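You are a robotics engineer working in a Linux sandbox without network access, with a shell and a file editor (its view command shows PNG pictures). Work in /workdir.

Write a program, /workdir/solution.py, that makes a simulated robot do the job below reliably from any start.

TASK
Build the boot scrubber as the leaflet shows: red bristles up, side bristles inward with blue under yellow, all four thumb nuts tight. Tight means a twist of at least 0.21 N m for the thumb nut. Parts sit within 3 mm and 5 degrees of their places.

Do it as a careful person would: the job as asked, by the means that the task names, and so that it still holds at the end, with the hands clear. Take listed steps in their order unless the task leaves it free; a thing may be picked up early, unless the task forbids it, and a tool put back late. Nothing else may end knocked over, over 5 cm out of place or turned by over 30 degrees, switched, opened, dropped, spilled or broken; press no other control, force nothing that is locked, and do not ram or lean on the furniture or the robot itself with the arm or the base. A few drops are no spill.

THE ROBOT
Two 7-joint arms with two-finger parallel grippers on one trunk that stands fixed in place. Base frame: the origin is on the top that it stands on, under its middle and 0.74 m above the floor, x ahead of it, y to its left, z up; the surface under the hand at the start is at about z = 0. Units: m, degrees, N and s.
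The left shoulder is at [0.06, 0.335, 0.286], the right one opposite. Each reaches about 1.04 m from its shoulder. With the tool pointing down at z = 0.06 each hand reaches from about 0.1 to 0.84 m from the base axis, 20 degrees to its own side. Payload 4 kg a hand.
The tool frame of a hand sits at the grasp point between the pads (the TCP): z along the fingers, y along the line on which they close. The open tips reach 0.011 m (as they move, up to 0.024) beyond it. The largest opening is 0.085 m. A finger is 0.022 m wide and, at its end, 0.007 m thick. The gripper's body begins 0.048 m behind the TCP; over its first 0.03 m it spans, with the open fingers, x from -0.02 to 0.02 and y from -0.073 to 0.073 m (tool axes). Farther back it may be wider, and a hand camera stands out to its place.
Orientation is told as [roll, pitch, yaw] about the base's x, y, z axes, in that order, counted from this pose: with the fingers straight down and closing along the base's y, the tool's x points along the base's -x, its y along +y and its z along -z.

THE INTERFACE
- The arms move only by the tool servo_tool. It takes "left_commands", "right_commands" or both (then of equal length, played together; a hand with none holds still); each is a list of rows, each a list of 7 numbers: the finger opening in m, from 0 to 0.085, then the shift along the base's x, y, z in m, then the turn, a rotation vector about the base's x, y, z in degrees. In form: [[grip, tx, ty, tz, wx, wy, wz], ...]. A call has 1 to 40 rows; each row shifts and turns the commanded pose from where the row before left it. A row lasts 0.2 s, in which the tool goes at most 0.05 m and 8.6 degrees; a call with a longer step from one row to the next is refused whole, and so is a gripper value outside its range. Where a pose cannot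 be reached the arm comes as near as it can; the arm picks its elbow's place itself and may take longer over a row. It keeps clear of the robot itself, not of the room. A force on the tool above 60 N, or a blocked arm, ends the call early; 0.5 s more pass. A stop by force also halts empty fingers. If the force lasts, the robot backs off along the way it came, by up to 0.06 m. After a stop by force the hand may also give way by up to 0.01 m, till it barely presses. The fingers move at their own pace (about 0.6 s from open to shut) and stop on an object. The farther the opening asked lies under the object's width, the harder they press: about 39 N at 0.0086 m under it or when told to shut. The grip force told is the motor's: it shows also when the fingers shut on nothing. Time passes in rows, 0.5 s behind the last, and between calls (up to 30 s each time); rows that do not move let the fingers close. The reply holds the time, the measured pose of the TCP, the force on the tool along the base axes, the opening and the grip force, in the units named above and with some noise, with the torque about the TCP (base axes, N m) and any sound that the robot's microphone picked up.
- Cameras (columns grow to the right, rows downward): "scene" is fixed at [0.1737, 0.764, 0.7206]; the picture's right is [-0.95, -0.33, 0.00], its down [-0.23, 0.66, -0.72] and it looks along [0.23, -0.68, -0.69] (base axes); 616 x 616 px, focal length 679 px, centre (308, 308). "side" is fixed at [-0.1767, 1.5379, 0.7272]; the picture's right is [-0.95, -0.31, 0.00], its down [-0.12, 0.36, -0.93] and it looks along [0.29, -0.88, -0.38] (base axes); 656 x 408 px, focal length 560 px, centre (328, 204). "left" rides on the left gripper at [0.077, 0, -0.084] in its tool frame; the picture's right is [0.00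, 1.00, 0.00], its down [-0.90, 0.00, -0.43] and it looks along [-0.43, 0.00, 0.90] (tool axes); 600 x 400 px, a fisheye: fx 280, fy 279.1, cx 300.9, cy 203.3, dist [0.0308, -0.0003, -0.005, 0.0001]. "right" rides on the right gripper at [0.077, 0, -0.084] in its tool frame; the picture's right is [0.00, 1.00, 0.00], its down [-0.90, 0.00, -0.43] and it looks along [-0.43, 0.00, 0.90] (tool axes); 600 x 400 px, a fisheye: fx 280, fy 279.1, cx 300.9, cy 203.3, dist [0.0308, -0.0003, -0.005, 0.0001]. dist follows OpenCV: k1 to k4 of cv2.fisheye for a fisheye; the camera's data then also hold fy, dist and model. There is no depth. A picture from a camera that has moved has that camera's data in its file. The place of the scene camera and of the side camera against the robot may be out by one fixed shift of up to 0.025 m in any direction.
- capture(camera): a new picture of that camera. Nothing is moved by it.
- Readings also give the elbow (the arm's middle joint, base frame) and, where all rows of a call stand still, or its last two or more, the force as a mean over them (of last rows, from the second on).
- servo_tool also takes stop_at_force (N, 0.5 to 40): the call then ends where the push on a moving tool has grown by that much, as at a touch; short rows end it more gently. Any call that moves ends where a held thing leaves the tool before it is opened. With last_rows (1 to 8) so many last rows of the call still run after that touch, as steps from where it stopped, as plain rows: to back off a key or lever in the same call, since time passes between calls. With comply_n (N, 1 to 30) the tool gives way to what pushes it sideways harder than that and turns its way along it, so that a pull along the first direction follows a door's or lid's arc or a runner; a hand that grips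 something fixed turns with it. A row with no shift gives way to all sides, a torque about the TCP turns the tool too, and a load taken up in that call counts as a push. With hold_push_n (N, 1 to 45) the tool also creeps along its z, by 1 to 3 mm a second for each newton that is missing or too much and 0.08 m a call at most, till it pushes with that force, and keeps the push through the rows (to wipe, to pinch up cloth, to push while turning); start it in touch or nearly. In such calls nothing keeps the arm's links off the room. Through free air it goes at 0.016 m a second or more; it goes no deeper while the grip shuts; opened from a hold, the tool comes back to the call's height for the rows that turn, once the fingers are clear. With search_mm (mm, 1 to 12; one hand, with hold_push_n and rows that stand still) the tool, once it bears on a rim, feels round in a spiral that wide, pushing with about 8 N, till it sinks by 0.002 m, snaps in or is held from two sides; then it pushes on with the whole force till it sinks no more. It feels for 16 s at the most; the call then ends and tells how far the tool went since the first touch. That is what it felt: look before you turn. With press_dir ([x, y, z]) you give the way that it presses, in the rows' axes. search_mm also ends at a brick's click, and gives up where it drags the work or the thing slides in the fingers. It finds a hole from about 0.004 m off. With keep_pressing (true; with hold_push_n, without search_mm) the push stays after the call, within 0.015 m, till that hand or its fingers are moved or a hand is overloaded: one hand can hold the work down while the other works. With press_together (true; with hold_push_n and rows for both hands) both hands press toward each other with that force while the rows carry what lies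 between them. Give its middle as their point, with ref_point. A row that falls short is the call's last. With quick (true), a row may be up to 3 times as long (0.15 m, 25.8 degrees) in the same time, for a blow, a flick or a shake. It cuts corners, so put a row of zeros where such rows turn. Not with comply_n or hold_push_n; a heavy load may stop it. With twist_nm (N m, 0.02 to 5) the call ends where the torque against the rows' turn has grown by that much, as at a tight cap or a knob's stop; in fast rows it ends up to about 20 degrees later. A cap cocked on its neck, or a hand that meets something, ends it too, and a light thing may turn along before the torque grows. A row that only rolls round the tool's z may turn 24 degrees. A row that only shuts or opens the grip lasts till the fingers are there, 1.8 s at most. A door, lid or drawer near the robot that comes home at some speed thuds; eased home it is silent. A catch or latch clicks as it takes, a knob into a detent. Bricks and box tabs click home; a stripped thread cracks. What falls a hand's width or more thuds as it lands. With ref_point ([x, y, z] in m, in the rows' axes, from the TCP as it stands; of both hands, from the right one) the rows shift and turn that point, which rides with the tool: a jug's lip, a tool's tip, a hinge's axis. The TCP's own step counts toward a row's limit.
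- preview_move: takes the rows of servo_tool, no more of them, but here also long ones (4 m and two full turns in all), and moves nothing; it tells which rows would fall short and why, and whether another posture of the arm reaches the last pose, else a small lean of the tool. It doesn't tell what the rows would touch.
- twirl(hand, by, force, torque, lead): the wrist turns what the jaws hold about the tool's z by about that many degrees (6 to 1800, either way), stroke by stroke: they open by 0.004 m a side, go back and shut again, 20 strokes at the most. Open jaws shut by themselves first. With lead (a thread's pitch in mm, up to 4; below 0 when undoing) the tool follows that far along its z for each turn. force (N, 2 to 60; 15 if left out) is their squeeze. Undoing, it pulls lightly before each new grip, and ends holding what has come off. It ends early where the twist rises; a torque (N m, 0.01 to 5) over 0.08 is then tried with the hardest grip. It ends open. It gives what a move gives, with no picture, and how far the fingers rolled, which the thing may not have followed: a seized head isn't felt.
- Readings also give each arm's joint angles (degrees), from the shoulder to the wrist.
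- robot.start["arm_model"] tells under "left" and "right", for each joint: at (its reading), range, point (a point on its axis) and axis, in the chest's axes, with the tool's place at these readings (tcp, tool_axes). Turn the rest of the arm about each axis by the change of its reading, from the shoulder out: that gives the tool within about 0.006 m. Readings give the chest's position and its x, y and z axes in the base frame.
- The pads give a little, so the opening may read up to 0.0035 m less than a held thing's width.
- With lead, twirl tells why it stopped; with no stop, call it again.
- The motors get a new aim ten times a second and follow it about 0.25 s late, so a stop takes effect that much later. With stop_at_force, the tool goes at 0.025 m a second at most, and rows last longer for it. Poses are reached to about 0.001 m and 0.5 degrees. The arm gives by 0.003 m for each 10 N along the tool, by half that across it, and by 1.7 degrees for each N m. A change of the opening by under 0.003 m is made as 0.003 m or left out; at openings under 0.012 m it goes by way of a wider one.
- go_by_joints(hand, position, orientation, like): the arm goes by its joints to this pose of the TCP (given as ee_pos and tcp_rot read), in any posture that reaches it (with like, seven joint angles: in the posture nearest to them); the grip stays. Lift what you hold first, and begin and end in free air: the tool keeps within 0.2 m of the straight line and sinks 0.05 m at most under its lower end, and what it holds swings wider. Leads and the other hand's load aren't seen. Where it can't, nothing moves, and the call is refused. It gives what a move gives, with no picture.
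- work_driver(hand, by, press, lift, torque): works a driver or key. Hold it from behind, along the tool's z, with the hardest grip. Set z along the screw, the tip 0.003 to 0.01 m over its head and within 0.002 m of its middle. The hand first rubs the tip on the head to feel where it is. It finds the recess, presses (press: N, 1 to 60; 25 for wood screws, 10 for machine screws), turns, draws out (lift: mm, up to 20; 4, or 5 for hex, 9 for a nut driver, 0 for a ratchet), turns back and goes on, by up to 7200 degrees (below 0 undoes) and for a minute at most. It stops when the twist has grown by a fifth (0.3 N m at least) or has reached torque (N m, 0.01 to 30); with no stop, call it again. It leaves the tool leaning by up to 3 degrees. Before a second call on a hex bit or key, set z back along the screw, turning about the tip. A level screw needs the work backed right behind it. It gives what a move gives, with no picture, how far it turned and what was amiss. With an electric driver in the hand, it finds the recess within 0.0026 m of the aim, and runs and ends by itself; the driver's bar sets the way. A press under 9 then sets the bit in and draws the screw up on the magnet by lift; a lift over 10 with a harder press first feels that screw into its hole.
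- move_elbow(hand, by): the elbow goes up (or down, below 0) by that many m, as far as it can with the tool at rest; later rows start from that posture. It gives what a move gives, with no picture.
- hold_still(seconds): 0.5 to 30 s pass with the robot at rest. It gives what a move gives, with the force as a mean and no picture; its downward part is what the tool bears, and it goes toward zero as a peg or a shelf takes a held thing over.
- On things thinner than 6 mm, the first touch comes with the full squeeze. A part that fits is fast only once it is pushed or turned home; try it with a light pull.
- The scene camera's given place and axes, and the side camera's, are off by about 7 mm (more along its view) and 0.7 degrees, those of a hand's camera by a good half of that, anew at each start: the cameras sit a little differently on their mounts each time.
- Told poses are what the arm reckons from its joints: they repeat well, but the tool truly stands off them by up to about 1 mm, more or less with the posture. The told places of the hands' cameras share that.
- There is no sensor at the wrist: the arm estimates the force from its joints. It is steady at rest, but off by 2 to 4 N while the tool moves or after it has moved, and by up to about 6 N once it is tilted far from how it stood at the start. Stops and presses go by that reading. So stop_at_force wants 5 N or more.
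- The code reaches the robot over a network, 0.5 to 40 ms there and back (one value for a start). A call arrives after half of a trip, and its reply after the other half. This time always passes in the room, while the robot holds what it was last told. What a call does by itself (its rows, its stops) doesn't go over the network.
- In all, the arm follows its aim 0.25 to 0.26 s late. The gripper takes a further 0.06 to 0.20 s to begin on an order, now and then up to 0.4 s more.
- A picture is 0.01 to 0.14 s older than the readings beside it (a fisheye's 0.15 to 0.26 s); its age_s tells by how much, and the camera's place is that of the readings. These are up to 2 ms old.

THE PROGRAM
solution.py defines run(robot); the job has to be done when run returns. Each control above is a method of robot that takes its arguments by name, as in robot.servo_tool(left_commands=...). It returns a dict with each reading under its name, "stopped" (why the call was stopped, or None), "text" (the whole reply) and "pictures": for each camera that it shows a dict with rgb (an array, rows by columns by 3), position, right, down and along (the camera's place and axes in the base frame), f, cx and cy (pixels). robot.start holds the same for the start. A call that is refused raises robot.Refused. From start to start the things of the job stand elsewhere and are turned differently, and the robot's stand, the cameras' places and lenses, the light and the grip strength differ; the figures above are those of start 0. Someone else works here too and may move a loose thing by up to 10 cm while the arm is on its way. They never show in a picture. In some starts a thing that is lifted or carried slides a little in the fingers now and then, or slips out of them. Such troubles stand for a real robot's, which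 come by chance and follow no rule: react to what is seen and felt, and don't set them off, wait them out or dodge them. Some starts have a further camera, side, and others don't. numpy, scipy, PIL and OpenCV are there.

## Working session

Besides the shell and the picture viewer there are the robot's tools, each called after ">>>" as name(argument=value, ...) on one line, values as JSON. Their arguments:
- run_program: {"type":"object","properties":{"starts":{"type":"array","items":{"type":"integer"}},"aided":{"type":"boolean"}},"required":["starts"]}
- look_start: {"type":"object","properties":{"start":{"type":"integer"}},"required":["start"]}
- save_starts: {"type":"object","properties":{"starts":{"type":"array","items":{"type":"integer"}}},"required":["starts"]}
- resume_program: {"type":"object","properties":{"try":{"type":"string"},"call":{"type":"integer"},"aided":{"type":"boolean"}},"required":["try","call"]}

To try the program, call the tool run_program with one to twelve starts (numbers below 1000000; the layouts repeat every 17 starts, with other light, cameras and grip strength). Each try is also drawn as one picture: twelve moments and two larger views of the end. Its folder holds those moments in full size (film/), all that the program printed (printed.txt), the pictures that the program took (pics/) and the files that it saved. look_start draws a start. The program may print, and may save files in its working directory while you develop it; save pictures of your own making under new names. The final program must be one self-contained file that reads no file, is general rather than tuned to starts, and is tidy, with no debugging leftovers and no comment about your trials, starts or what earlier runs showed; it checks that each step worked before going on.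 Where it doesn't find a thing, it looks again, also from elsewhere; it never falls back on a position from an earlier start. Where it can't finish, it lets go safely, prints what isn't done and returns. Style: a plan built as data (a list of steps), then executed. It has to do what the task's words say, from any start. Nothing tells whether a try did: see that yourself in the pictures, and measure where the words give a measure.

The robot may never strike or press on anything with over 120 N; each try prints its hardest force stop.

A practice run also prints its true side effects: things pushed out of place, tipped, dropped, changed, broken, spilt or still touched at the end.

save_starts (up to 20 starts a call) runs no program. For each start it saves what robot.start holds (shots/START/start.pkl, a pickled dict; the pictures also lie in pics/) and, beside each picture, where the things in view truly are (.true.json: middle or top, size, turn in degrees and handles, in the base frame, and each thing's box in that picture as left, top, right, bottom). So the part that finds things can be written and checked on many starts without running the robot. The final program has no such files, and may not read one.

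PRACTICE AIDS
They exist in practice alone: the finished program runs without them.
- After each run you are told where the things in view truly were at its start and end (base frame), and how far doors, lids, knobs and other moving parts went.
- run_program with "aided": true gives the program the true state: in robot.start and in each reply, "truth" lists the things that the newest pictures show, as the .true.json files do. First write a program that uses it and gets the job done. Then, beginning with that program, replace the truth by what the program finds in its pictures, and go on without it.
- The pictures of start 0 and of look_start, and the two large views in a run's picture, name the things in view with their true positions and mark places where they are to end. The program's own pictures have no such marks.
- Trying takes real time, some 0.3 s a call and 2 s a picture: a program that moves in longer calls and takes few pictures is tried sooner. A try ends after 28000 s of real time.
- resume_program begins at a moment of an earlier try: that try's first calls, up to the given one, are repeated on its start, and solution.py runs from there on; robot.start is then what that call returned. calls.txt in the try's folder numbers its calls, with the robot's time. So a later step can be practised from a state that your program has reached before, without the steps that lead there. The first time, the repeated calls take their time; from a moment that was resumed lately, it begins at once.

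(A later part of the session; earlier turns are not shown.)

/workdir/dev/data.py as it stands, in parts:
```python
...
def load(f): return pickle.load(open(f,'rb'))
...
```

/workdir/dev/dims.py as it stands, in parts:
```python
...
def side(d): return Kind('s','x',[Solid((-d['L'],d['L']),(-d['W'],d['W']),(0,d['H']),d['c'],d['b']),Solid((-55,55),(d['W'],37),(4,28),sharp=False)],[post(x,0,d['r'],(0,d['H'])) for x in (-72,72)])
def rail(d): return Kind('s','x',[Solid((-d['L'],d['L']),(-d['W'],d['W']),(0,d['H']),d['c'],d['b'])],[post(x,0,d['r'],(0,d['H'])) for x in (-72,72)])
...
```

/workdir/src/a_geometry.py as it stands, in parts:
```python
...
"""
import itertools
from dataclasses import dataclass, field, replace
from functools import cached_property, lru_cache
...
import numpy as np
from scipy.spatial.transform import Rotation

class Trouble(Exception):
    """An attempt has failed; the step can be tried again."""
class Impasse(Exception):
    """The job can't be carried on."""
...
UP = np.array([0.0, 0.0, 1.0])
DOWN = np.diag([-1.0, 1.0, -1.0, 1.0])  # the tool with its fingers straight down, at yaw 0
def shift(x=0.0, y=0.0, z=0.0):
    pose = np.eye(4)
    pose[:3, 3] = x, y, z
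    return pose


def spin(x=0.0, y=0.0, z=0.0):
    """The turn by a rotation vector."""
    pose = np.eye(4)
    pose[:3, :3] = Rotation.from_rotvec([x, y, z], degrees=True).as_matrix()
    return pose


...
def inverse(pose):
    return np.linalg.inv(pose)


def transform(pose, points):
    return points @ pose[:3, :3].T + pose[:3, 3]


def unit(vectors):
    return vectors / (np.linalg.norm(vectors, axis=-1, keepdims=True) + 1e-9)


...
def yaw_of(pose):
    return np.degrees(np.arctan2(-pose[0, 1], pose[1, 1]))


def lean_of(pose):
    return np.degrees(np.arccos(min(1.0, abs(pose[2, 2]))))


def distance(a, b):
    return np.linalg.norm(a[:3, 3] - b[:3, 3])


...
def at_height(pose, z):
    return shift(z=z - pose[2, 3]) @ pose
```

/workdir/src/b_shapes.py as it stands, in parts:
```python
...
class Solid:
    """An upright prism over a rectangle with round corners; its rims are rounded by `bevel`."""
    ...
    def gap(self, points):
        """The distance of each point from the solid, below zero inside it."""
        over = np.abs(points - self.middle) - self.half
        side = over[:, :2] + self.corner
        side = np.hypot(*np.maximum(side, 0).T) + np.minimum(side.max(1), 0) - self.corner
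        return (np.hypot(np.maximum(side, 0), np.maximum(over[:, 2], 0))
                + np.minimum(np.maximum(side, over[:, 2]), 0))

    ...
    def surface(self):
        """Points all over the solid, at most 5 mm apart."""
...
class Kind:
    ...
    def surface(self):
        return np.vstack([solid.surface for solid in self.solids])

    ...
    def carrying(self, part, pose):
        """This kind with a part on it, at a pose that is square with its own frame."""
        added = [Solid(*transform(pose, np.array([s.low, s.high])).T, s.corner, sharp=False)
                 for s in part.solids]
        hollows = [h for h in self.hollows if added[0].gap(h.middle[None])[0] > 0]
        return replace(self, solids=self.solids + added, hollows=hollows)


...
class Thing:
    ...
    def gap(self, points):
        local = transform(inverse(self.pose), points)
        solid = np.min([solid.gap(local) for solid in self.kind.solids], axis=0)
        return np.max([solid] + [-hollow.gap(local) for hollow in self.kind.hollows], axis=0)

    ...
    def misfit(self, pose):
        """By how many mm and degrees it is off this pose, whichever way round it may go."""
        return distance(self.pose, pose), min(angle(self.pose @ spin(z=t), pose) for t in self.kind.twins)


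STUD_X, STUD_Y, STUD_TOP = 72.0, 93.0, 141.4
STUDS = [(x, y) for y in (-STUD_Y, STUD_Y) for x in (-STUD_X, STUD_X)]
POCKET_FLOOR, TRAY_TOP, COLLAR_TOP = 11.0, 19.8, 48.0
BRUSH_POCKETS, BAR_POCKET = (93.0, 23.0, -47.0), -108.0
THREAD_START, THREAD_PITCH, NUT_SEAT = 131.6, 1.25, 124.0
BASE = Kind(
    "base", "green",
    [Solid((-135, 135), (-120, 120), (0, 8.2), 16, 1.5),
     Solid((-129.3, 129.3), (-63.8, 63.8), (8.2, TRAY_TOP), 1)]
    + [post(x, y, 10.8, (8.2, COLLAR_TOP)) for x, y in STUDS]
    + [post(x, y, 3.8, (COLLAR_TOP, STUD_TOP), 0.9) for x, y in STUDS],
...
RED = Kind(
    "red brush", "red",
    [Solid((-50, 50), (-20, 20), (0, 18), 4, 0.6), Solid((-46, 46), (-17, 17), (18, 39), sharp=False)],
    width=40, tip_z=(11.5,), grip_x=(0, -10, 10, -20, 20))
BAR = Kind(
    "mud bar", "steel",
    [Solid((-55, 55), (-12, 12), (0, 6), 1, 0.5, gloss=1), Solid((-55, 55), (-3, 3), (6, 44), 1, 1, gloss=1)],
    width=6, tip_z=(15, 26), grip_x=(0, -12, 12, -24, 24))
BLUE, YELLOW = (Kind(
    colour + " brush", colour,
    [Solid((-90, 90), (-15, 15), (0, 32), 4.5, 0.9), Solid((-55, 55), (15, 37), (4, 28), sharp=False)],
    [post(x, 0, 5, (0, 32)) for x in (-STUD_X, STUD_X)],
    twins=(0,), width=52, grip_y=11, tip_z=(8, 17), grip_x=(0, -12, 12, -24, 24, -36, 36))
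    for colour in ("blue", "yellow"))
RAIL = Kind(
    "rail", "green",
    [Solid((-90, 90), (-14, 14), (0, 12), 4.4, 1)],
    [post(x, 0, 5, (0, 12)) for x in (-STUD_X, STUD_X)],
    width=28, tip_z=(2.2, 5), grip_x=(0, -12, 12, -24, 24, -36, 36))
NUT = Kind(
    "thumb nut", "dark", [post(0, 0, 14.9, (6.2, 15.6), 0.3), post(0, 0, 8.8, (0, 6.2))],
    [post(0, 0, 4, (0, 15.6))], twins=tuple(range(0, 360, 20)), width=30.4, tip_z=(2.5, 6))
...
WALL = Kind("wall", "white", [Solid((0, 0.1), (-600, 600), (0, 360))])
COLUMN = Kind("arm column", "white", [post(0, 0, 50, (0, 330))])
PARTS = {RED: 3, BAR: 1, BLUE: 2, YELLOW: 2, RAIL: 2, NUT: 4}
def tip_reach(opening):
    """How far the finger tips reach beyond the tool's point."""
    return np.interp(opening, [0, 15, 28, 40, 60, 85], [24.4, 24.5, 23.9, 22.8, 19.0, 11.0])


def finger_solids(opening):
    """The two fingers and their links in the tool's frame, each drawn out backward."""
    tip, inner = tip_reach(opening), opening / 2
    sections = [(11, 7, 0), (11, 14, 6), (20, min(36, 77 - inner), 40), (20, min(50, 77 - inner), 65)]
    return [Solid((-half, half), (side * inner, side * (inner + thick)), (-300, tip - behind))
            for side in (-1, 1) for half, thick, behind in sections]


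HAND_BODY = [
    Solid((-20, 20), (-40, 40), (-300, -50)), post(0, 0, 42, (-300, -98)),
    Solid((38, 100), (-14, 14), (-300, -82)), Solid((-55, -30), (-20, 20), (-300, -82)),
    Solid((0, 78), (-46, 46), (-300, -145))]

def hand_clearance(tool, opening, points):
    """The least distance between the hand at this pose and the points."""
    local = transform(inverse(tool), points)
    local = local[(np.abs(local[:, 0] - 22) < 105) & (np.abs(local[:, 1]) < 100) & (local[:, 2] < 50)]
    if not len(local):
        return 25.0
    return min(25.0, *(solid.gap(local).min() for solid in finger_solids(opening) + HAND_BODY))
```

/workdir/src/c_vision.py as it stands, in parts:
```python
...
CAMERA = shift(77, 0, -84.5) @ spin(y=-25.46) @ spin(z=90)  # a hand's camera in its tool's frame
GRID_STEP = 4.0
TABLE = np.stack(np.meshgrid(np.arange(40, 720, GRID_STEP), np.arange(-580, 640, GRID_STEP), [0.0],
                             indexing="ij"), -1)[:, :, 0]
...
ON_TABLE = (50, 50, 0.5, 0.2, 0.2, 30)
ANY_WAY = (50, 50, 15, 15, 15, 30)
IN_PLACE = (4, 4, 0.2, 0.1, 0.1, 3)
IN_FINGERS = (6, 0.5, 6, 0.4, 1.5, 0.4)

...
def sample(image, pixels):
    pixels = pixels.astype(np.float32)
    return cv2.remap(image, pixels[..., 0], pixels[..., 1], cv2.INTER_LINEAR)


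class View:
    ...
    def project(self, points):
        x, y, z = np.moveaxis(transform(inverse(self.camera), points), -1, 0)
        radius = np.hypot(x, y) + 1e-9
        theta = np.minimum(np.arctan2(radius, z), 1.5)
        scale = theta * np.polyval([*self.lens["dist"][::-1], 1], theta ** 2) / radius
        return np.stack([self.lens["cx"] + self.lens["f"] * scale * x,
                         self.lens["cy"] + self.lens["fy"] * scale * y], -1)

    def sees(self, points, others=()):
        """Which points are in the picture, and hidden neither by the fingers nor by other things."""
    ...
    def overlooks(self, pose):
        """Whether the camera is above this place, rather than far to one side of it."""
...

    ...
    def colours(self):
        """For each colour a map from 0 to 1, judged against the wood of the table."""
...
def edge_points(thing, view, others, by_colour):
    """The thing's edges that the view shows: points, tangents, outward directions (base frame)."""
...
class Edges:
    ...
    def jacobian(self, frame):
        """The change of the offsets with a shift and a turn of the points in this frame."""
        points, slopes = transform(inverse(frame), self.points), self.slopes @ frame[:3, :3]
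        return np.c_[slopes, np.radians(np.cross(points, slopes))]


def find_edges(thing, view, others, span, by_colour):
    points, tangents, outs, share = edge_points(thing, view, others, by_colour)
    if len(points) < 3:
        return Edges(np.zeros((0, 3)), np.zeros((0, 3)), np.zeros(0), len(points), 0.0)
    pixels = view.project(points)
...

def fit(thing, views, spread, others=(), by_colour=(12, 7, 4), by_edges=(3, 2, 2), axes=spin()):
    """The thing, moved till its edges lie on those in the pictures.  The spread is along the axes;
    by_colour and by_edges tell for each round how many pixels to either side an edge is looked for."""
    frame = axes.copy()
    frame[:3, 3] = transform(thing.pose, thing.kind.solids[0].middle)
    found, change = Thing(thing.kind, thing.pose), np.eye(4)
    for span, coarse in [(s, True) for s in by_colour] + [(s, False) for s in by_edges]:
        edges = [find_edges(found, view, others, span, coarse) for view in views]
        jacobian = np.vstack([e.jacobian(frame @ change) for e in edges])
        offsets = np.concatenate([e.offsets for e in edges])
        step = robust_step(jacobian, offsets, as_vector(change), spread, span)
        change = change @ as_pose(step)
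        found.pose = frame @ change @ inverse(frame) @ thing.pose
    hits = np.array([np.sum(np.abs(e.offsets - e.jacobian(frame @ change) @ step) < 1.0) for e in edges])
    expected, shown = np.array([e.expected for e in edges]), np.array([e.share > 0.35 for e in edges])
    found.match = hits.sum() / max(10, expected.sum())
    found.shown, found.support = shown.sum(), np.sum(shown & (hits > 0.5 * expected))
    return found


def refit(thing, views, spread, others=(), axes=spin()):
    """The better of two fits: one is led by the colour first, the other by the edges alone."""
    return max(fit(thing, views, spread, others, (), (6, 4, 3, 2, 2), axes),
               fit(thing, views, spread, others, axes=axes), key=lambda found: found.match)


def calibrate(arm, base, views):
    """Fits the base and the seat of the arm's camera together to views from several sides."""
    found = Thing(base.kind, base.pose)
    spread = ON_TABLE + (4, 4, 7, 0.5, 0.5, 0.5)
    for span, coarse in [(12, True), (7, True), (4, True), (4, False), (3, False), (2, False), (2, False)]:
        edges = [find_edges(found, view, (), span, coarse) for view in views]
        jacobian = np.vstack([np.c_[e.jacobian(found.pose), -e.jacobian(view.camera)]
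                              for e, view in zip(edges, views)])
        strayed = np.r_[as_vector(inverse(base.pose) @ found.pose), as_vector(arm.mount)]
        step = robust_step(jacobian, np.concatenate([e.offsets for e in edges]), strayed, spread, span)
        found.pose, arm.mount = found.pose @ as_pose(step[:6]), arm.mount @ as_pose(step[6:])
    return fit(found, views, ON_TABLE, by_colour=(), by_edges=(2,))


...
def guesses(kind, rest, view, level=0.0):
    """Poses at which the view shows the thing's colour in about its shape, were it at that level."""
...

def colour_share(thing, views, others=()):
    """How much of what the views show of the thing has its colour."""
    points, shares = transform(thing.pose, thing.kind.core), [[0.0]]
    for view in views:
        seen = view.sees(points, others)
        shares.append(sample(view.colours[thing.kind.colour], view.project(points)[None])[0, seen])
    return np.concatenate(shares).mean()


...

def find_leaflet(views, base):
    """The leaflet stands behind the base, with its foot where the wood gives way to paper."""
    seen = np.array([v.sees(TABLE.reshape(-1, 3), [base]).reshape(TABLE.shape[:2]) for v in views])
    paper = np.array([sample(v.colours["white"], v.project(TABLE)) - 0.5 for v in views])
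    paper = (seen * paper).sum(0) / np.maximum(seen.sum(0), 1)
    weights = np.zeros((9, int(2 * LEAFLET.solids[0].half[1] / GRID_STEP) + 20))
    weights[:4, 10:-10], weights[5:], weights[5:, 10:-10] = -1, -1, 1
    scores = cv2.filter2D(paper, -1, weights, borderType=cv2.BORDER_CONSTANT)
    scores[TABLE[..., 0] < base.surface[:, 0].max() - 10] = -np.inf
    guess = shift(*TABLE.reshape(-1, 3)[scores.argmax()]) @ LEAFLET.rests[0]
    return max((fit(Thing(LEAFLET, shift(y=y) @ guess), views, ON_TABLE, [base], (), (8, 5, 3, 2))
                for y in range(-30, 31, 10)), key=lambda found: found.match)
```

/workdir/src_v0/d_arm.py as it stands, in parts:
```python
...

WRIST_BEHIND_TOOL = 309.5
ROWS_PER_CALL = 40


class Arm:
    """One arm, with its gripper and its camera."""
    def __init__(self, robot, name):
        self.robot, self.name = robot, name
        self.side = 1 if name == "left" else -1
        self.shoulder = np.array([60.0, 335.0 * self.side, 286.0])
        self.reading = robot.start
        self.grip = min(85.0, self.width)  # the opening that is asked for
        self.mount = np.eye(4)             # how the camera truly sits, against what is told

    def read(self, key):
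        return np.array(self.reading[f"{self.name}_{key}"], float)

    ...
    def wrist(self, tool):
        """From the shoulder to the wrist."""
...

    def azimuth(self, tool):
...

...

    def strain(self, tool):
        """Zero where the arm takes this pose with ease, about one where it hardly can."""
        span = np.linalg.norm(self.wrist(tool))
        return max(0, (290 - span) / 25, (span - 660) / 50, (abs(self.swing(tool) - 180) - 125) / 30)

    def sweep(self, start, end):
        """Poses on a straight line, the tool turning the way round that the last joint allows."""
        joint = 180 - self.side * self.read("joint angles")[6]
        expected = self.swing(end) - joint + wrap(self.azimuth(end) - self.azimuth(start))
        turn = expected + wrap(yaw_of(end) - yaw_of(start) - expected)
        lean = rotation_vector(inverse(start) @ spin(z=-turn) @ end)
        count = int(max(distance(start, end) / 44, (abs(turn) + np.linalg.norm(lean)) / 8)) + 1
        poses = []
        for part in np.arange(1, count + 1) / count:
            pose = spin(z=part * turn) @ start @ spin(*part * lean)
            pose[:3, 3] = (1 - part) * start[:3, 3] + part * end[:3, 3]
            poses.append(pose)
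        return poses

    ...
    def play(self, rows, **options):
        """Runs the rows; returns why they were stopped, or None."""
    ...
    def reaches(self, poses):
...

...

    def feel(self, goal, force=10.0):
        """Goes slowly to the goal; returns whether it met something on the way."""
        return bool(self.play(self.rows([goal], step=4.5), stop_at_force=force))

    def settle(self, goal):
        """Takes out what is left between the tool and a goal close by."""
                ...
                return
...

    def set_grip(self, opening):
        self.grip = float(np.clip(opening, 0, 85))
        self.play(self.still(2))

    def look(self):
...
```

View /workdir/dev/a.png

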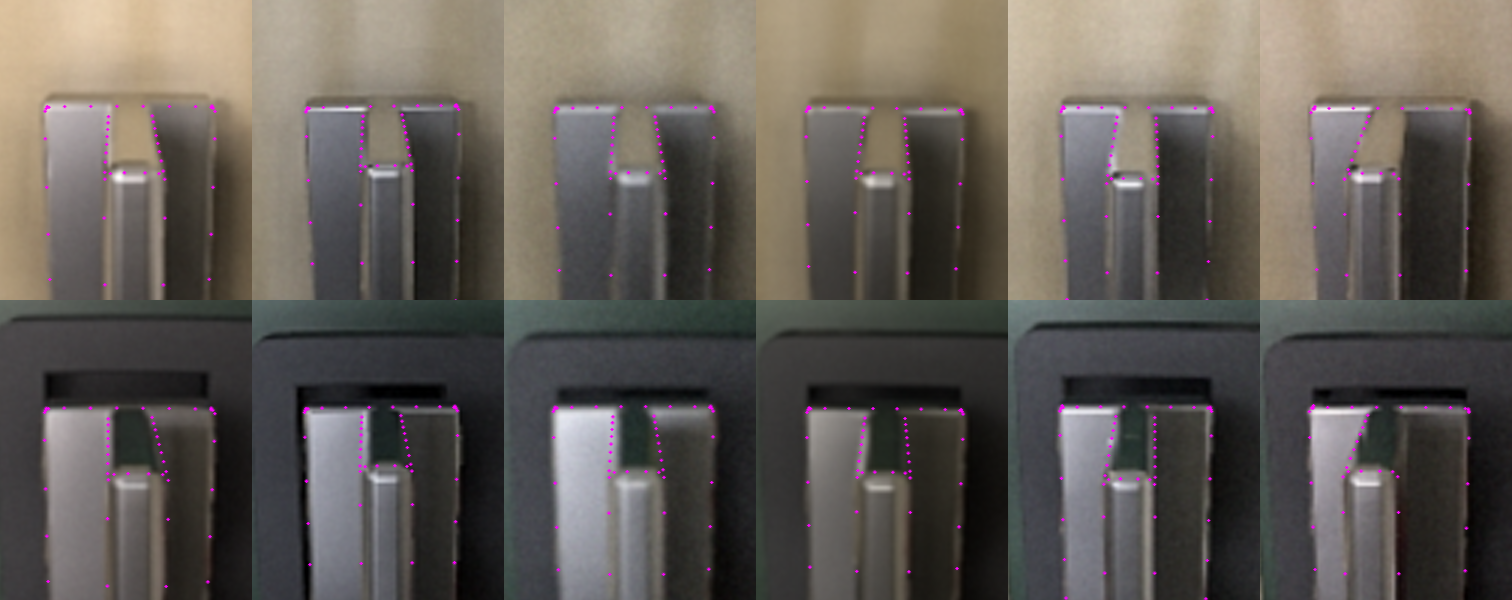

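```bash
cd /workdir; python3 - <<'E'
p='src/b_shapes.py'; s=open(p).read()
s=s.replace('''    [Solid((-55, 55), (-12, 12), (0, 6), 1, 0.5, gloss=1), Solid((-55, 55), (-3, 3), (6, 44), 1, 1, gloss=1)],''','''    [Solid((-54.4, 54.4), (-12, 12), (0, 6), 1, 0.5, gloss=1),
     Solid((-54.4, 54.4), (-3, 3), (6, 44), 1, 1, gloss=1)],''')
s=s.replace('''def hand_clearance(tool, opening, points):
    """The least distance between the hand at this pose and the points."""
    local = transform(inverse(tool), points)
    local = local[(np.abs(local[:, 0] - 22) < 105) & (np.abs(local[:, 1]) < 100) & (local[:, 2] < 50)]
    if not len(local):
        return 25.0
    return min(25.0, *(solid.gap(local).min() for solid in finger_solids(opening) + HAND_BODY))
''','''def hand_clearance(tool, opening, points, enough):
    """The least distance between the hand at this pose and the points, up to what is enough."""
    local, least = transform(inverse(tool), points), enough
    local = local[(np.abs(local[:, :2] - (22, 0)) < 78 + enough).all(1) & (local[:, 2] < 25 + enough)]
    for solid in finger_solids(opening) + HAND_BODY:
        near = local[(np.abs(local - solid.middle) < solid.half + least).all(1)]
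        least = solid.gap(near).min(initial=least)
    return least


def lowest_tip(tool, opening):
    corners = itertools.product((-11, 11), (-opening / 2 - 7, opening / 2 + 7), [tip_reach(opening)])
    return transform(tool, np.array(list(corners)))[:, 2].min()
''')
open(p,'w').write(s)

p='src/c_vision.py'; s=open(p).read()
s=s.replace('''IN_FINGERS = (6, 0.5, 6, 0.4, 1.5, 0.4)''','''IN_FINGERS = (3, 0.4, 1.5, 0.3, 1, 0.3)''')
s=s.replace('''    hits = np.array([np.sum(np.abs(e.offsets - e.jacobian(frame @ change) @ step) < 1.0) for e in edges])
''','''    hits = np.array([e.hits(frame @ change, step) for e in edges])
''')
s=s.replace('''        return np.c_[slopes, np.radians(np.cross(points, slopes))]
''','''        return np.c_[slopes, np.radians(np.cross(points, slopes))]

    def hits(self, frame, step):
        """How many lie within a pixel or 0.7 mm of their places after this step."""
        left = np.abs(self.offsets - self.jacobian(frame) @ step)
        return np.sum(left < np.maximum(1.0, 0.7 * np.linalg.norm(self.slopes, axis=1)))
''')
i=s.index('def refit('); j=s.index('def calibrate(')
s=s[:i]+'''def refit(thing, views, spread, others=()):
    """A fit by the edges alone, or one led by the colour first if that turns out better."""
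    found = fit(thing, views, spread, others, (), (6, 4, 3, 2, 2))
    if found.match > 0.85:
        return found
    return max(found, fit(thing, views, spread, others, (20, 12, 7, 4)), key=by_match)


def fit_in_fingers(thing, view, others):
    """The same for a thing in the hand, which may have slid some way out of the fingers."""
    slid = [shift(*slide * view.tool[:3, 2]) @ thing.pose for slide in (0, 3.5, 7)]
    return max((fit(Thing(thing.kind, pose), [view], IN_FINGERS, others, (), (7, 4, 3, 2, 2), view.tool)
                for pose in slid), key=lambda found: found.match - 0.01 * distance(found.pose, thing.pose))


'''+s[j:]
s=s.replace('''def fit(thing, views''','''def by_match(thing):
    return thing.match


def fit(thing, views''')
s=s.replace("key=lambda found: found.match)","key=by_match)")
i=s.index('def colour_share('); j=s.index('def find_leaflet(')
s=s[:i]+'''def contrast(thing, views, others):
    """How much more of its colour the views show within the thing's outline than just outside it."""
    core, inside, outside = transform(thing.pose, thing.kind.core), [[0.0]], [[0.0]]
    for view in views:
        outline, _, outward, _ = edge_points(thing, view, others, by_colour=True)
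        for shares, points in ((inside, core), (outside, outline + 5 * outward)):
            points = points[view.sees(points, others)]
            if len(points):
                shares.append(sample(view.colours[thing.kind.colour], view.project(points)[None])[0])
    return np.concatenate(inside).mean() - np.concatenate(outside).mean()


def convincing(thing, views, others):
    return (thing.support >= 2 and thing.match > 0.55 and thing.surface[:, 2].min() > -4
            and not any(map(thing.overlaps, others)) and contrast(thing, views, others) > 0.3)


def recognise(kind, views, others, tumbled=False):
    """Things of this kind that the views agree on, the best first.  They are taken to stand the
    right way up on the table, or else to have tumbled and to lie anyhow, also on other things."""
    ways = itertools.product(range(len(kind.rests)), (0, 35, 80)) if tumbled else [(0, 0)]
    tried, found = [], []
    for (rest, level), view in itertools.product(ways, views):
        for guess in guesses(kind, rest, view, level):
            thing, near = Thing(kind, guess), [v for v in views if v.overlooks(guess)]
            if len(near) < 2 or any(max(thing.misfit(pose)) < 8 for pose in tried):
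                continue
            thing = refit(thing, near, ANY_WAY if tumbled else ON_TABLE, others)
            tried.append(guess)
            if convincing(thing, near, others):
                tried.append(thing.pose)
                found.append(thing)
    found.sort(key=by_match, reverse=True)
    return [thing for n, thing in enumerate(found) if not any(map(thing.overlaps, found[:n]))]


def find_base(kind, view):
    """The base's likeliest pose in one view, or None."""
    found = [fit(Thing(kind, guess), [view], ON_TABLE) for guess in guesses(kind, 0, view)]
    return max((thing for thing in found if thing.support), key=by_match, default=None)


'''+s[j:]
open(p,'w').write(s)

p='src/d_arm.py'; s=open(p).read()
s=s.replace('''against what is told
''','''against what is told
        self.load = None                   # the thing that it holds, in the tool's frame
''')
i=s.index('    def strain('); j=s.index('    def sweep(')
s=s[:i]+'''    def effort(self, tool):
        """Next to nothing where the arm takes this pose with ease, ten where it hardly can."""
        span, swing = np.linalg.norm(self.wrist(tool)), abs(self.swing(tool) - 180)
        strain = max(0, (LEAST_SPAN - span) / 25, (span - 660) / 50, (swing - 125) / 30)
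        return 10 * strain + 300 * max(0, strain - 0.8) + swing / 100 + lean_of(tool) / 10

    def least_height(self, tool):
        """How low the tool can go at this place before the wrist gets too near to the shoulder."""
        x, y, z = self.wrist(tool)
        squared = LEAST_SPAN ** 2 - x * x - y * y
        return tool[2, 3] - z + np.sqrt(squared) if squared > 0 else 0.0

'''+s[j:]
s=s.replace('WRIST_BEHIND_TOOL = 309.5\n','WRIST_BEHIND_TOOL = 309.5\nLEAST_SPAN = 290.0  # from the shoulder to the wrist\n')
s=s.replace("distance(start, end) / 44,","distance(start, end) / 32,")
s=s.replace('''    def feel(self, goal, force=10.0):
        """Goes slowly to the goal; returns whether it met something on the way."""
        return bool(self.play(self.rows([goal], step=4.5), stop_at_force=force))
''','''    def feel(self, goal, force=10.0, **options):
        """Goes slowly to the goal; returns whether it met something on the way."""
        return bool(self.play(self.rows([goal], step=4.5), stop_at_force=force, **options))
''')
s=s.replace('''    def set_grip(''','''    def raise_elbow(self):
        """Brings the elbow back up where it has drifted to one side."""
        for _ in range(2):
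            axis, elbow = unit(self.wrist(self.pose)), 1000 * self.read("elbow") - self.shoulder
            out = elbow - axis * (elbow @ axis)
            if np.linalg.norm(out) * np.hypot(*axis[:2]) - out[2] > 8:
                with contextlib.suppress(self.robot.Refused):
                    self.reading = self.robot.move_elbow(hand=self.name, by=0.3)

    def holds(self, kind):
        return abs(self.width - kind.width) < 3

    def set_grip(''')
open(p,'w').write(s)
p='src/a_geometry.py'; s=open(p).read()
s=s.replace('import itertools\n','import contextlib\nimport itertools\n').replace('from scipy.spatial.transform','from scipy.spatial import cKDTree\nfrom scipy.spatial.transform')
open(p,'w').write(s)
E
cat > src/e_scene.py <<'E'
# ---------------------------------------------------------------------------------------- scene

class Scene:
    """What is known of the things on the table."""

    def __init__(self):
        self.base = None     # with the parts that are on it
        self.leaflet = None
        self.loose = []
        self.unfitted = dict(PARTS)
        self.spots = []      # places on the table where parts have lain

    def things(self, but=None):
        return [thing for thing in (self.base, self.leaflet, *self.loose) if thing not in (None, but)]

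    def parts(self, kind):
        return [part for part in self.loose if part.kind is kind]

    def missing(self, kind):
        return self.unfitted[kind] - len(self.parts(kind))

    def part_in(self, kind, slot, slack=3.0):
        """The loose part that sits in this place of the base, if there is one."""
        for part in self.parts(kind):
            off, turned = part.misfit(self.base.pose @ slot)
            if off < slack and turned < (12 if kind is NUT else 3):
                return part
        return None

    def join(self, part, slot):
        """From now on the part counts as a piece of the base."""
        self.loose.remove(part)
        self.unfitted[part.kind] -= 1
        self.base.kind = self.base.kind.carrying(part.kind, slot)

    def follow_base(self, views):
        """Takes up a small shift of the base; returns False if it isn't where it should be."""
        found = refit(self.base, views, IN_PLACE, self.things(but=self.base))
        if found.match > 0.5:
            self.base.pose = found.pose
        return found.match > 0.5

    def update(self, views, place):
        """Checks the things near this place against the views, and adds those that were missing."""
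        if distance(self.base.pose, place) < 200 and not self.follow_base(views):
            for found in recognise(self.base.kind, views, [self.leaflet])[:1]:
                self.base.pose = found.pose
        for part in [part for part in self.loose if np.hypot(*(part.pose - place)[:2, 3]) < 150]:
            others, flat = self.things(but=part), part.pose[2, 3] < 1 and lean_of(part.pose) < 1
            found = refit(part, views, ON_TABLE if flat else ANY_WAY, others)
            if convincing(found, views, others):
                part.pose = found.pose
            elif found.shown >= 2:
                self.loose.remove(part)
        for tumbled in (False, True):
            self.add_missing(views, tumbled)

    def add_missing(self, views, tumbled):
        for kind in PARTS:
            if self.missing(kind):
                self.loose += recognise(kind, views, self.things(), tumbled)[:self.missing(kind)]

    def obstacles(self, but=None):
        """Points all over what a hand has to keep off: the things, the wall and the arms' columns."""
        room = [Thing(COLUMN, shift(60, y)) for y in (-335, 335)]
        room.append(Thing(WALL, shift(self.leaflet.surface[:, 0].max() + 10)))
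        return np.vstack([thing.surface for thing in self.things(but) + room])

    def ceiling(self):
        """A function that tells how high each point has to be to pass over all things near it."""
        def cells(points):
            index = np.round((points[:, :2] - TABLE[0, 0, :2]) / GRID_STEP).astype(int)
            return tuple(np.clip(index, 0, np.array(TABLE.shape[:2]) - 1).T)

        heights = np.full(TABLE.shape[:2], 35, np.float32)
        for thing in self.things():
            np.maximum.at(heights, cells(thing.surface), thing.surface[:, 2])
        heights = cv2.dilate(heights, cv2.getStructuringElement(cv2.MORPH_ELLIPSE, (13, 13))) + 20
        return lambda points: heights[cells(points)]


# --------------------------------------------------------------------------------------- grasps

AMPLE_ROOM = 9.0
LAY_ASIDE = 70.0     # the cost of laying a part down on the way, to take it anew
OUT_OF_QUESTION = 150.0


@dataclass
class Move:
    """A way to take a part and to bring it somewhere."""
    arm: Arm
    part: Thing
    closing: np.ndarray  # the tool in the part's frame when the fingers close
    opening: float
    grasp: np.ndarray    # the same once it is held
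    goal: np.ndarray


def first(row):
    return row[0]


@lru_cache(maxsize=None)
def grasps(kind):
    """Rows of (cost, tool once held, tool when closing) in the part's frame, the cheapest first."""
    rows = []
    for x, flip, pitch, roll, (rank, z) in itertools.product(
            kind.grip_x, (0, 180) if len(kind.twins) == 1 else (0,), (0, -8, 8, -15, 15, -22, 22),
            (0, -12, 12, -22, 22), enumerate(kind.tip_z)):
        tips = shift(x, kind.grip_y, z + 11 * abs(np.sin(np.radians(pitch))))
        tool = spin(z=flip) @ spin(y=pitch) @ DOWN @ shift(z=-tip_reach(kind.width))
        cost = abs(x) / 10 + abs(pitch) / 10 + 15 * rank + 1.5 * abs(roll)
        rows.append((cost, tips @ tool, tips @ spin(x=roll) @ tool))
    return sorted(rows, key=first)


def crowding(tool, opening, width, obstacles):
    """The cost of coming down to this pose among the obstacles."""
    if min(lowest_tip(tool, opening), lowest_tip(tool, width)) < 1:
        return np.inf
    near = obstacles.data[obstacles.query_ball_point(tool[:3, 3] + 60 * UP, 190)]
    room = min(hand_clearance(shift(z=rise) @ tool, opening, near, AMPLE_ROOM)
               for rise in ((0,) if lean_of(tool) < 3 else (0, 25, 50, 80)))
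    return (AMPLE_ROOM - room) ** 2 / 5 + 60 * max(0, 1.2 - room)


def cheapest(arm, options, width, obstacles, limit):
    """The best of the options (cost, tool, opening, what goes with it), if it is under the limit."""
    best = None
    for cost, tool, opening, rest in sorted(((o[0] + arm.effort(o[1]), *o[1:]) for o in options), key=first):
        if cost >= limit:
            break
        cost += crowding(tool, opening, width, obstacles)
        if cost < limit:
            limit, best = cost, (cost, opening, rest)
    return best


def free_places(scene, part, arms):
    """Rows of (cost, pose) for laying the part down where it has room and is easy to take."""
    taken, rows = cKDTree(scene.obstacles(but=part)[:, :2]), []
    for (a, b), yaw in itertools.product(itertools.combinations_with_replacement(scene.spots, 2),
                                         (0, 90, 180, 270)):
        pose = shift(*(a + b) / 2) @ spin(z=yaw)
        room = taken.query(transform(pose, part.kind.core[::5])[:, :2], distance_upper_bound=50)[0].min()
        if room > 12:
            effort = min(arm.effort(pose @ grasp) for arm in arms for _, grasp, _ in grasps(part.kind)[:2])
            rows.append((LAY_ASIDE + max(0, 50 - room) / 3 + effort + distance(pose, part.pose) / 50, pose))
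    return sorted(rows, key=first)[:12]


def best_move(scene, goals, arms, failed, limit):
    """The cheapest move under the limit, or None.  For each part there are goals (cost, pose),
    each arm comes with a cost, and moves like those that have failed cost more."""
    best = None
    for part, places in goals.items():
        kind, obstacles = part.kind, cKDTree(scene.obstacles(but=part))
        twins = [spin(z=turn) for turn in kind.twins]
        least = min((cost for cost, _ in places), default=np.inf)
        for (cost, grasp, closing), (arm, extra) in itertools.product(grasps(kind), arms.items()):
            cost += extra + 6 * sum(m.arm is arm and np.allclose(m.grasp, grasp, atol=0.1) for m in failed)
            take = cost + least < limit and cheapest(
                arm, [((24 - more) / 6, part.pose @ twin @ closing, kind.width + more, twin @ closing)
                      for twin in twins for more in (24, 16, 10)], kind.width, obstacles, limit - cost - least)
            put = take and cheapest(
                arm, [(price, goal @ twin @ grasp, kind.width + 10, goal @ twin)
                      for twin in twins for price, goal in places], kind.width, obstacles, limit - cost - take[0])
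            if put:
                limit, best = cost + take[0] + put[0], Move(arm, part, take[2], take[1], grasp, put[2])
    return best


E
cat > src/f_job.py <<'E'
# ------------------------------------------------------------------------------------------ job

HOVER = 85.0
TIGHT = 0.34  # N m
STROKE = 280.0


def viewpoint(place, yaw, back=90.0, pitch=0.0):
    """The tool's pose for looking down at a place from 300 mm above the table."""
    camera = shift(*place[:2, 3], 300) @ spin(z=yaw) @ shift(x=-back) @ spin(y=pitch) @ DOWN
    return camera @ shift(*-CAMERA[:3, 3])


class Job:
    """The robot at work: the methods that take a step are the actions of the plan."""

    def __init__(self, robot):
        self.robot, self.scene = robot, Scene()
        self.arms = [Arm(robot, "right"), Arm(robot, "left")]
        self.active = self.arms[1]  # the other one keeps out of the way
        self.failed = []            # the moves that have been tried for the present step
        self.taken_from = None      # the tool's pose when it took up its load

    # Getting about

    def travel(self, arm, goal):
        """Takes the tool to the goal, over all that lies between and no higher than needed."""
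        if arm is not self.active:
            self.park()
            self.active = arm
        body = [solid.surface[::3] for solid in finger_solids(arm.grip) + HAND_BODY]
        body = np.vstack(body + ([arm.load.surface] if arm.load else []))
        ceiling = self.scene.ceiling()
        arm.raise_elbow()
        path, heights = [arm.pose] + arm.sweep(arm.pose, goal), []
        for pose in path:
            points = transform(pose, body)
            heights.append(max(pose[2, 3] + max(0, *ceiling(points) - points[:, 2]), arm.least_height(pose)))
        rising = np.maximum.accumulate(heights[1:] + heights[-1:])
        falling = np.maximum.accumulate((heights[:1] + heights[:-1])[::-1])[::-1]
        heights = np.maximum(heights, np.minimum(rising, falling))
        path = [at_height(pose, z) for pose, z in zip(path, heights)] + [goal]
        if not arm.reaches(path):
            raise Trouble(f"the {arm.name} arm can't get there")
        arm.move(path, rest=1)
        arm.raise_elbow()

    def park(self):
        self.travel(self.active, shift(400, 450 * self.active.side, 260) @ spin(z=180) @ DOWN)

    def arm_costs(self):
        return {arm: 0 if arm is self.active else 2 for arm in self.arms}

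    # Looking

    def views_of(self, arm, poses):
        views = []
        for pose in poses:
            self.travel(arm, pose)
            arm.set_grip(85)
            views.append(arm.look())
        return views

    def circle(self, place):
        """Three views of a place from different sides."""
        place = shift(np.clip(place[0, 3], 200, 500), np.clip(place[1, 3], -400, 450))
        arm = self.active if place[1, 3] * self.active.side > -150 else self.arms[self.active is self.arms[0]]
        swings = (100, 180, 260) if arm.swing(arm.pose) < 180 else (260, 180, 100)
        return self.views_of(arm, [viewpoint(place, arm.azimuth(place @ DOWN) + swing) for swing in swings])

    def look_around(self, place):
        self.scene.update(self.circle(place), place)

    def search(self, kind):
        """Looks all over the table till a part of this kind is known."""
        for x, y in ((300, 0), (250, -270), (450, -270), (450, 330), (250, 330), (450, 0), (200, 0)):
            if self.scene.parts(kind):
                return
            self.look_around(shift(x, y))
        if not self.scene.parts(kind):
            raise Impasse(f"no {kind.name} is to be found")

    def survey(self, step):
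        scene = self.scene = Scene()
        overviews = (self.views_of(self.arms[0], [viewpoint(shift(300, y), yaw)])[0]
                     for y, yaw in ((0, 270), (0, 180), (200, 180), (-200, 180)))
        scene.base = next(filter(None, (find_base(BASE, view) for view in overviews)), None)
        if scene.base is None:
            raise Trouble("the base isn't to be seen")
        rounds, sides = [], []
        for arm in self.arms:
            place = scene.base.pose
            views = self.views_of(arm, [viewpoint(place, 0, back=20, pitch=15)]
                                  + [viewpoint(place, yaw * arm.side) for yaw in (90, 180, 270)])
            scene.base = calibrate(arm, scene.base, views)
            if scene.base.match < 0.75:
                raise Trouble("the views of the base don't agree")
            rounds += views
            sides += self.circle(shift(380, place[1, 3] + 250 * arm.side))
        scene.leaflet = find_leaflet(rounds + sides, scene.base)
        if scene.leaflet.match < 0.4:
            raise Trouble("the leaflet isn't to be seen")
        scene.add_missing(sides, tumbled=False)
        scene.add_missing(rounds + sides, tumbled=False)
        scene.spots = [part.pose[:2, 3] for part in scene.loose]

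    def confirm(self, arm, part):
        """Measures the part anew from close by."""
        views, others = [arm.look()], self.scene.things(but=part)
        found = refit(part, views, IN_PLACE, others)
        if found.match < 0.55 or distance(found.pose, part.pose) > 8:
            raise Trouble(f"the {part.kind.name} is no longer where it was")
        part.pose = found.pose

    # Handling parts

    def choose(self, kind, slot):
        """The best way to bring a part to the slot, or failing that to where it is easier to take."""
        scene, goal = self.scene, self.scene.base.pose @ slot
        self.search(kind)
        parts = sorted(scene.parts(kind), key=lambda part: distance(part.pose, goal))
        move = best_move(scene, {part: [(distance(part.pose, goal) / 40, goal)] for part in parts},
                         self.arm_costs(), self.failed, LAY_ASIDE + 20)
        move = move or best_move(scene, {part: free_places(scene, part, self.arms) for part in parts},
                                 self.arm_costs(), self.failed, OUT_OF_QUESTION)
        if move is None:
            raise Trouble(f"there is no room to take the {kind.name}")
        self.failed.append(move)
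        return move

    def pick_up(self, move):
        arm, part = move.arm, move.part
        self.travel(arm, shift(z=HOVER) @ part.pose @ move.closing)
        arm.set_grip(move.opening)
        self.confirm(arm, part)
        arm.move([shift(z=50) @ part.pose @ move.closing])
        if arm.feel(part.pose @ move.closing):
            raise Trouble("something is in the fingers' way")
        self.confirm(arm, part)
        arm.settle(part.pose @ move.closing)
        arm.set_grip(0)
        if not arm.holds(part.kind):
            raise Trouble(f"the fingers didn't close on the {part.kind.name}")
        self.scene.loose.remove(part)
        arm.load, self.taken_from = Thing(part.kind, inverse(move.grasp)), arm.pose
        if arm.feel(shift(z=25) @ arm.pose, force=20) or not arm.holds(part.kind):
            raise Trouble(f"the {part.kind.name} didn't come along")

    def release(self, arm):
        """Opens the fingers and draws them back."""
        if arm.load and arm.holds(arm.load.kind):
            self.scene.loose.append(Thing(arm.load.kind, arm.pose @ arm.load.pose))
        arm.load = None
        arm.set_grip(max(arm.grip, arm.width + 10))
        arm.move([shift(z=45) @ arm.pose])

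    def put_down(self, arm, tool):
        self.travel(arm, shift(z=25) @ tool)
        arm.feel(shift(z=-5) @ tool, force=7)
        self.release(arm)

    def line_up(self, arm, slot, rise):
        """Brings the load just over the slot, as one picture shows both; returns the seated tool's pose."""
        for _ in range(4):
            view = arm.look()
            part = fit_in_fingers(Thing(arm.load.kind, arm.pose @ arm.load.pose), view, [self.scene.base])
            base = fit(self.scene.base, [view], IN_PLACE, [part], (), (5, 3, 2, 2))
            if not arm.holds(part.kind) or part.match < 0.5 or base.match < 0.4:
                raise Trouble(f"the {part.kind.name} and its place aren't seen as they should be")
            arm.load.pose = inverse(arm.pose) @ part.pose
            seat = base.pose @ slot @ inverse(arm.load.pose)
            close = distance(arm.pose, shift(z=rise + 7) @ seat) < 2
            arm.settle(shift(z=rise + 7) @ seat)
            if close:
                break
        return seat

    def insert(self, arm, slot, entry):
        """Lowers the load into a pocket or onto the studs, which begin at the height of the entry."""
        rise = entry - slot[2, 3]
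        self.travel(arm, shift(z=rise + 20) @ self.scene.base.pose @ slot @ inverse(arm.load.pose))
        for _ in range(3):
            seat = self.line_up(arm, slot, rise)
            arm.feel(shift(z=-4) @ seat)
            for _ in range(4):
                if 3 < arm.pose[2, 3] - seat[2, 3] < rise - 4:
                    arm.feel(at_height(arm.pose, seat[2, 3] - 4), force=12, comply_n=4)
            if arm.pose[2, 3] - seat[2, 3] < rise - 4:
                return self.release(arm)
            arm.move([shift(z=10) @ arm.pose])
        raise Trouble(f"the {arm.load.kind.name} doesn't go in")

    def bring(self, kind, slot, entry):
        move = self.choose(kind, slot)
        self.pick_up(move)
        if distance(move.goal, self.scene.base.pose @ slot) > 1:
            self.put_down(move.arm, move.goal @ move.grasp)
            raise Trouble(f"the {kind.name} had to be laid down for a better grip")
        self.insert(move.arm, inverse(self.scene.base.pose) @ move.goal, entry)

    def mount(self, step):
        if not self.scene.part_in(step.kind, step.slot):
            self.bring(step.kind, step.slot, step.entry)
            self.look_around(self.scene.base.pose @ step.slot)
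        part = self.scene.part_in(step.kind, step.slot)
        if not part:
            raise Trouble(f"the {step.kind.name} isn't seated")
        self.scene.join(part, step.slot)

    # The thumb nuts

    def reach_for_nut(self, slot, height):
        """Puts the open fingers round the nut on this stud; returns the arm and the tool's pose."""
        nut = self.scene.base.pose @ at_height(slot, height)
        tool = shift(*nut[:3, 3]) @ grasps(NUT)[0][1]
        arm = min(self.arms, key=lambda arm: self.arm_costs()[arm] - arm.side * nut[1, 3] / 50)
        tool = tool @ spin(z=arm.swing(tool) - 180 - STROKE / 2)
        self.travel(arm, shift(z=25) @ tool)
        arm.set_grip(NUT.width + 12)
        base = fit(self.scene.base, [arm.look()], IN_PLACE, (), (), (5, 3, 2, 2))
        if base.match < 0.4:
            raise Trouble("the base is no longer where it was")
        tool[:2, 3] = (base.pose @ slot)[:2, 3]
        if arm.feel(tool):
            raise Trouble("something is in the fingers' way")
        return arm, tool

    def run_down(self, arm, tool, depth):
        """Turns the nut down in long strokes till it bears on the rail."""
        for stroke in range(int(depth / THREAD_PITCH * 360 / STROKE) + 4):
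            sunk = min(depth, stroke * STROKE / 360 * THREAD_PITCH)
            arm.settle(shift(z=-sunk - 0.5) @ tool)
            arm.set_grip(0)
            if not arm.holds(NUT):
                raise Trouble("the fingers didn't close on the thumb nut")
            bears = arm.roll(-STROKE, twist_nm=0.4)
            arm.set_grip(NUT.width + 10)
            arm.roll((yaw_of(tool) - yaw_of(arm.pose) + 30) % 360 - 30)
            if bears and sunk > depth - 3:
                return
        raise Trouble("the thumb nut doesn't run down")

    def twist_tight(self, arm, tool):
        arm.settle(tool)
        arm.roll(-60)
        arm.reading = self.robot.twirl(hand=arm.name, by=360, torque=TIGHT, lead=THREAD_PITCH)
        tight = "rose to the torque" in (arm.reading["stopped"] or "")
        arm.grip = arm.width
        self.release(arm)
        if not tight:
            raise Trouble("the thumb nut doesn't get tight")

    def screw_on(self, step):
        scene, start = self.scene, at_height(step.slot, THREAD_START)
        nut = scene.part_in(NUT, at_height(step.slot, (THREAD_START + NUT_SEAT) / 2), slack=6)
        if not nut:
            self.bring(NUT, start, step.entry)
            nut = scene.loose[-1]
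        height = np.clip((inverse(scene.base.pose) @ nut.pose)[2, 3], NUT_SEAT, THREAD_START)
        arm, tool = self.reach_for_nut(step.slot, height)
        self.run_down(arm, tool, height - NUT_SEAT)
        nut.pose = scene.base.pose @ step.slot
        self.twist_tight(arm, shift(z=NUT_SEAT - height) @ tool)
        self.look_around(nut.pose)
        if scene.part_in(NUT, step.slot) is not nut:
            raise Trouble("the thumb nut isn't down on the rail")
        scene.join(nut, step.slot)

    def retighten(self, step):
        self.twist_tight(*self.reach_for_nut(step.slot, NUT_SEAT))

    def stand_clear(self, step):
        self.park()

    # When an attempt has failed

    def let_go(self):
        """Empties the hand: what it still holds goes back, or else straight down."""
        arm = self.active
        if arm.load and arm.holds(arm.load.kind):
            with contextlib.suppress(Trouble, self.robot.Refused):
                return self.put_down(arm, self.taken_from)
            arm.feel(at_height(arm.pose, 20), force=7)
        self.release(arm)

    def carry_out(self, step):
        self.failed, place = [], None
        for _ in range(ATTEMPTS):
            try:
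                if place is not None:
                    self.let_go()
                    if step.kind:
                        self.look_around(place)
                return step.action(self, step)
            except (Trouble, self.robot.Refused) as trouble:
                print(f"{step.text}: {trouble}")
                place = self.active.pose
        raise Impasse(f"it didn't work in {ATTEMPTS} attempts")


# ----------------------------------------------------------------------------------------- plan

ATTEMPTS = 8


@dataclass
class Step:
    text: str
    action: object
    kind: Kind = None
    slot: np.ndarray = None  # the part's place, in the frame of the scrubber's base
    entry: float = STUD_TOP  # the height at which it meets the base


def build_plan():
    plan = [Step("find the base and the parts", Job.survey)]
    for number, x in enumerate(BRUSH_POCKETS, 1):
        slot = shift(x, 0, POCKET_FLOOR) @ spin(z=90)
        plan.append(Step(f"fit red brush {number}, bristles up", Job.mount, RED, slot, TRAY_TOP))
    slot = shift(BAR_POCKET, 0, POCKET_FLOOR) @ spin(z=90)
    plan.append(Step("fit the mud bar", Job.mount, BAR, slot, TRAY_TOP))
    height = COLLAR_TOP
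    for kind in (BLUE, YELLOW, RAIL):
        for number, turn in enumerate((0, 180), 1):
            slot = spin(z=turn) @ shift(0, -STUD_Y, height)
            plan.append(Step(f"fit {kind.name} {number}", Job.mount, kind, slot))
        height += kind.solids[0].high[2]
    nuts = list(enumerate((shift(x, y, NUT_SEAT) for x, y in STUDS), 1))
    plan += [Step(f"screw on thumb nut {number}", Job.screw_on, NUT, slot) for number, slot in nuts]
    plan += [Step(f"check that nut {number} is tight", Job.retighten, NUT, slot) for number, slot in nuts[::-1]]
    return plan + [Step("take the hands away", Job.stand_clear)]


def run(robot):
    job, plan = Job(robot), build_plan()
    for number, step in enumerate(plan):
        try:
            job.carry_out(step)
        except Impasse as impasse:
            with contextlib.suppress(Trouble, robot.Refused):
                job.let_go()
                job.park()
            print(f"Stopped: {impasse}.  Not done:", "; ".join(later.text for later in plan[number:]))
            return
    print("The boot scrubber is built.")
E
python3 - <<'E'
p='/workdir/src/d_arm.py'; s=open(p).read()
s=s.replace('''    def raise_elbow(''','''    def roll(self, turn, **options):
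        """Turns the tool about the vertical; returns why it was stopped, or None."""
        count = int(abs(turn) / 23.5) + 1
        return self.play([[self.grip / 1000, 0.0, 0.0, 0.0, 0.0, 0.0, float(turn) / count]] * count, **options)

    def raise_elbow(''')
open(p,'w').write(s)
E
sed -n 1,12p runs/008_start0/solution.py | cut -c1-150; grep -n "twirl" runs/006_start0/solution.py | cut -c1-220
```

```text
import numpy as np, cv2, pickle, os
from scipy.spatial.transform import Rotation as Rot
R0=np.diag([-1.,1.,-1.])
def rpy(r): return Rot.from_euler('xyz',r,degrees=True)
class Arm:
    def __init__(s,robot,hand):
        s.robot=robot; s.hand=hand; s.last=robot.start
        s.p=np.array(robot.start[hand+'_ee_pos']); s.r=rpy(robot.start[hand+'_tcp_rot']); s.g=min(0.085,robot.start[hand+'_grip_width'])
    def rows(s,p=None,r=None,g=None,step=0.045,ang=8.0,n=None):
        p=s.p if p is None else np.array(p,float); r=s.r if r is None else (r if isinstance(r,Rot) else rpy(r)); g=s.g if g is None else g
        d=p-s.p; w=(r*s.r.inv()).as_rotvec(degrees=True)
        n=n or int(max(1,np.ceil(np.linalg.norm(d)/step),np.ceil(np.linalg.norm(w)/ang)))
69:                o=robot.twirl(hand='right',by=1080,lead=1.25,torque=0.3); R.last=o; R.show('twirl'); print(o['text'].split('chest axes')[1]); print([ (k,v) for k,v in o.items() if 'twirl' in k or 'roll' in k]); print(
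```

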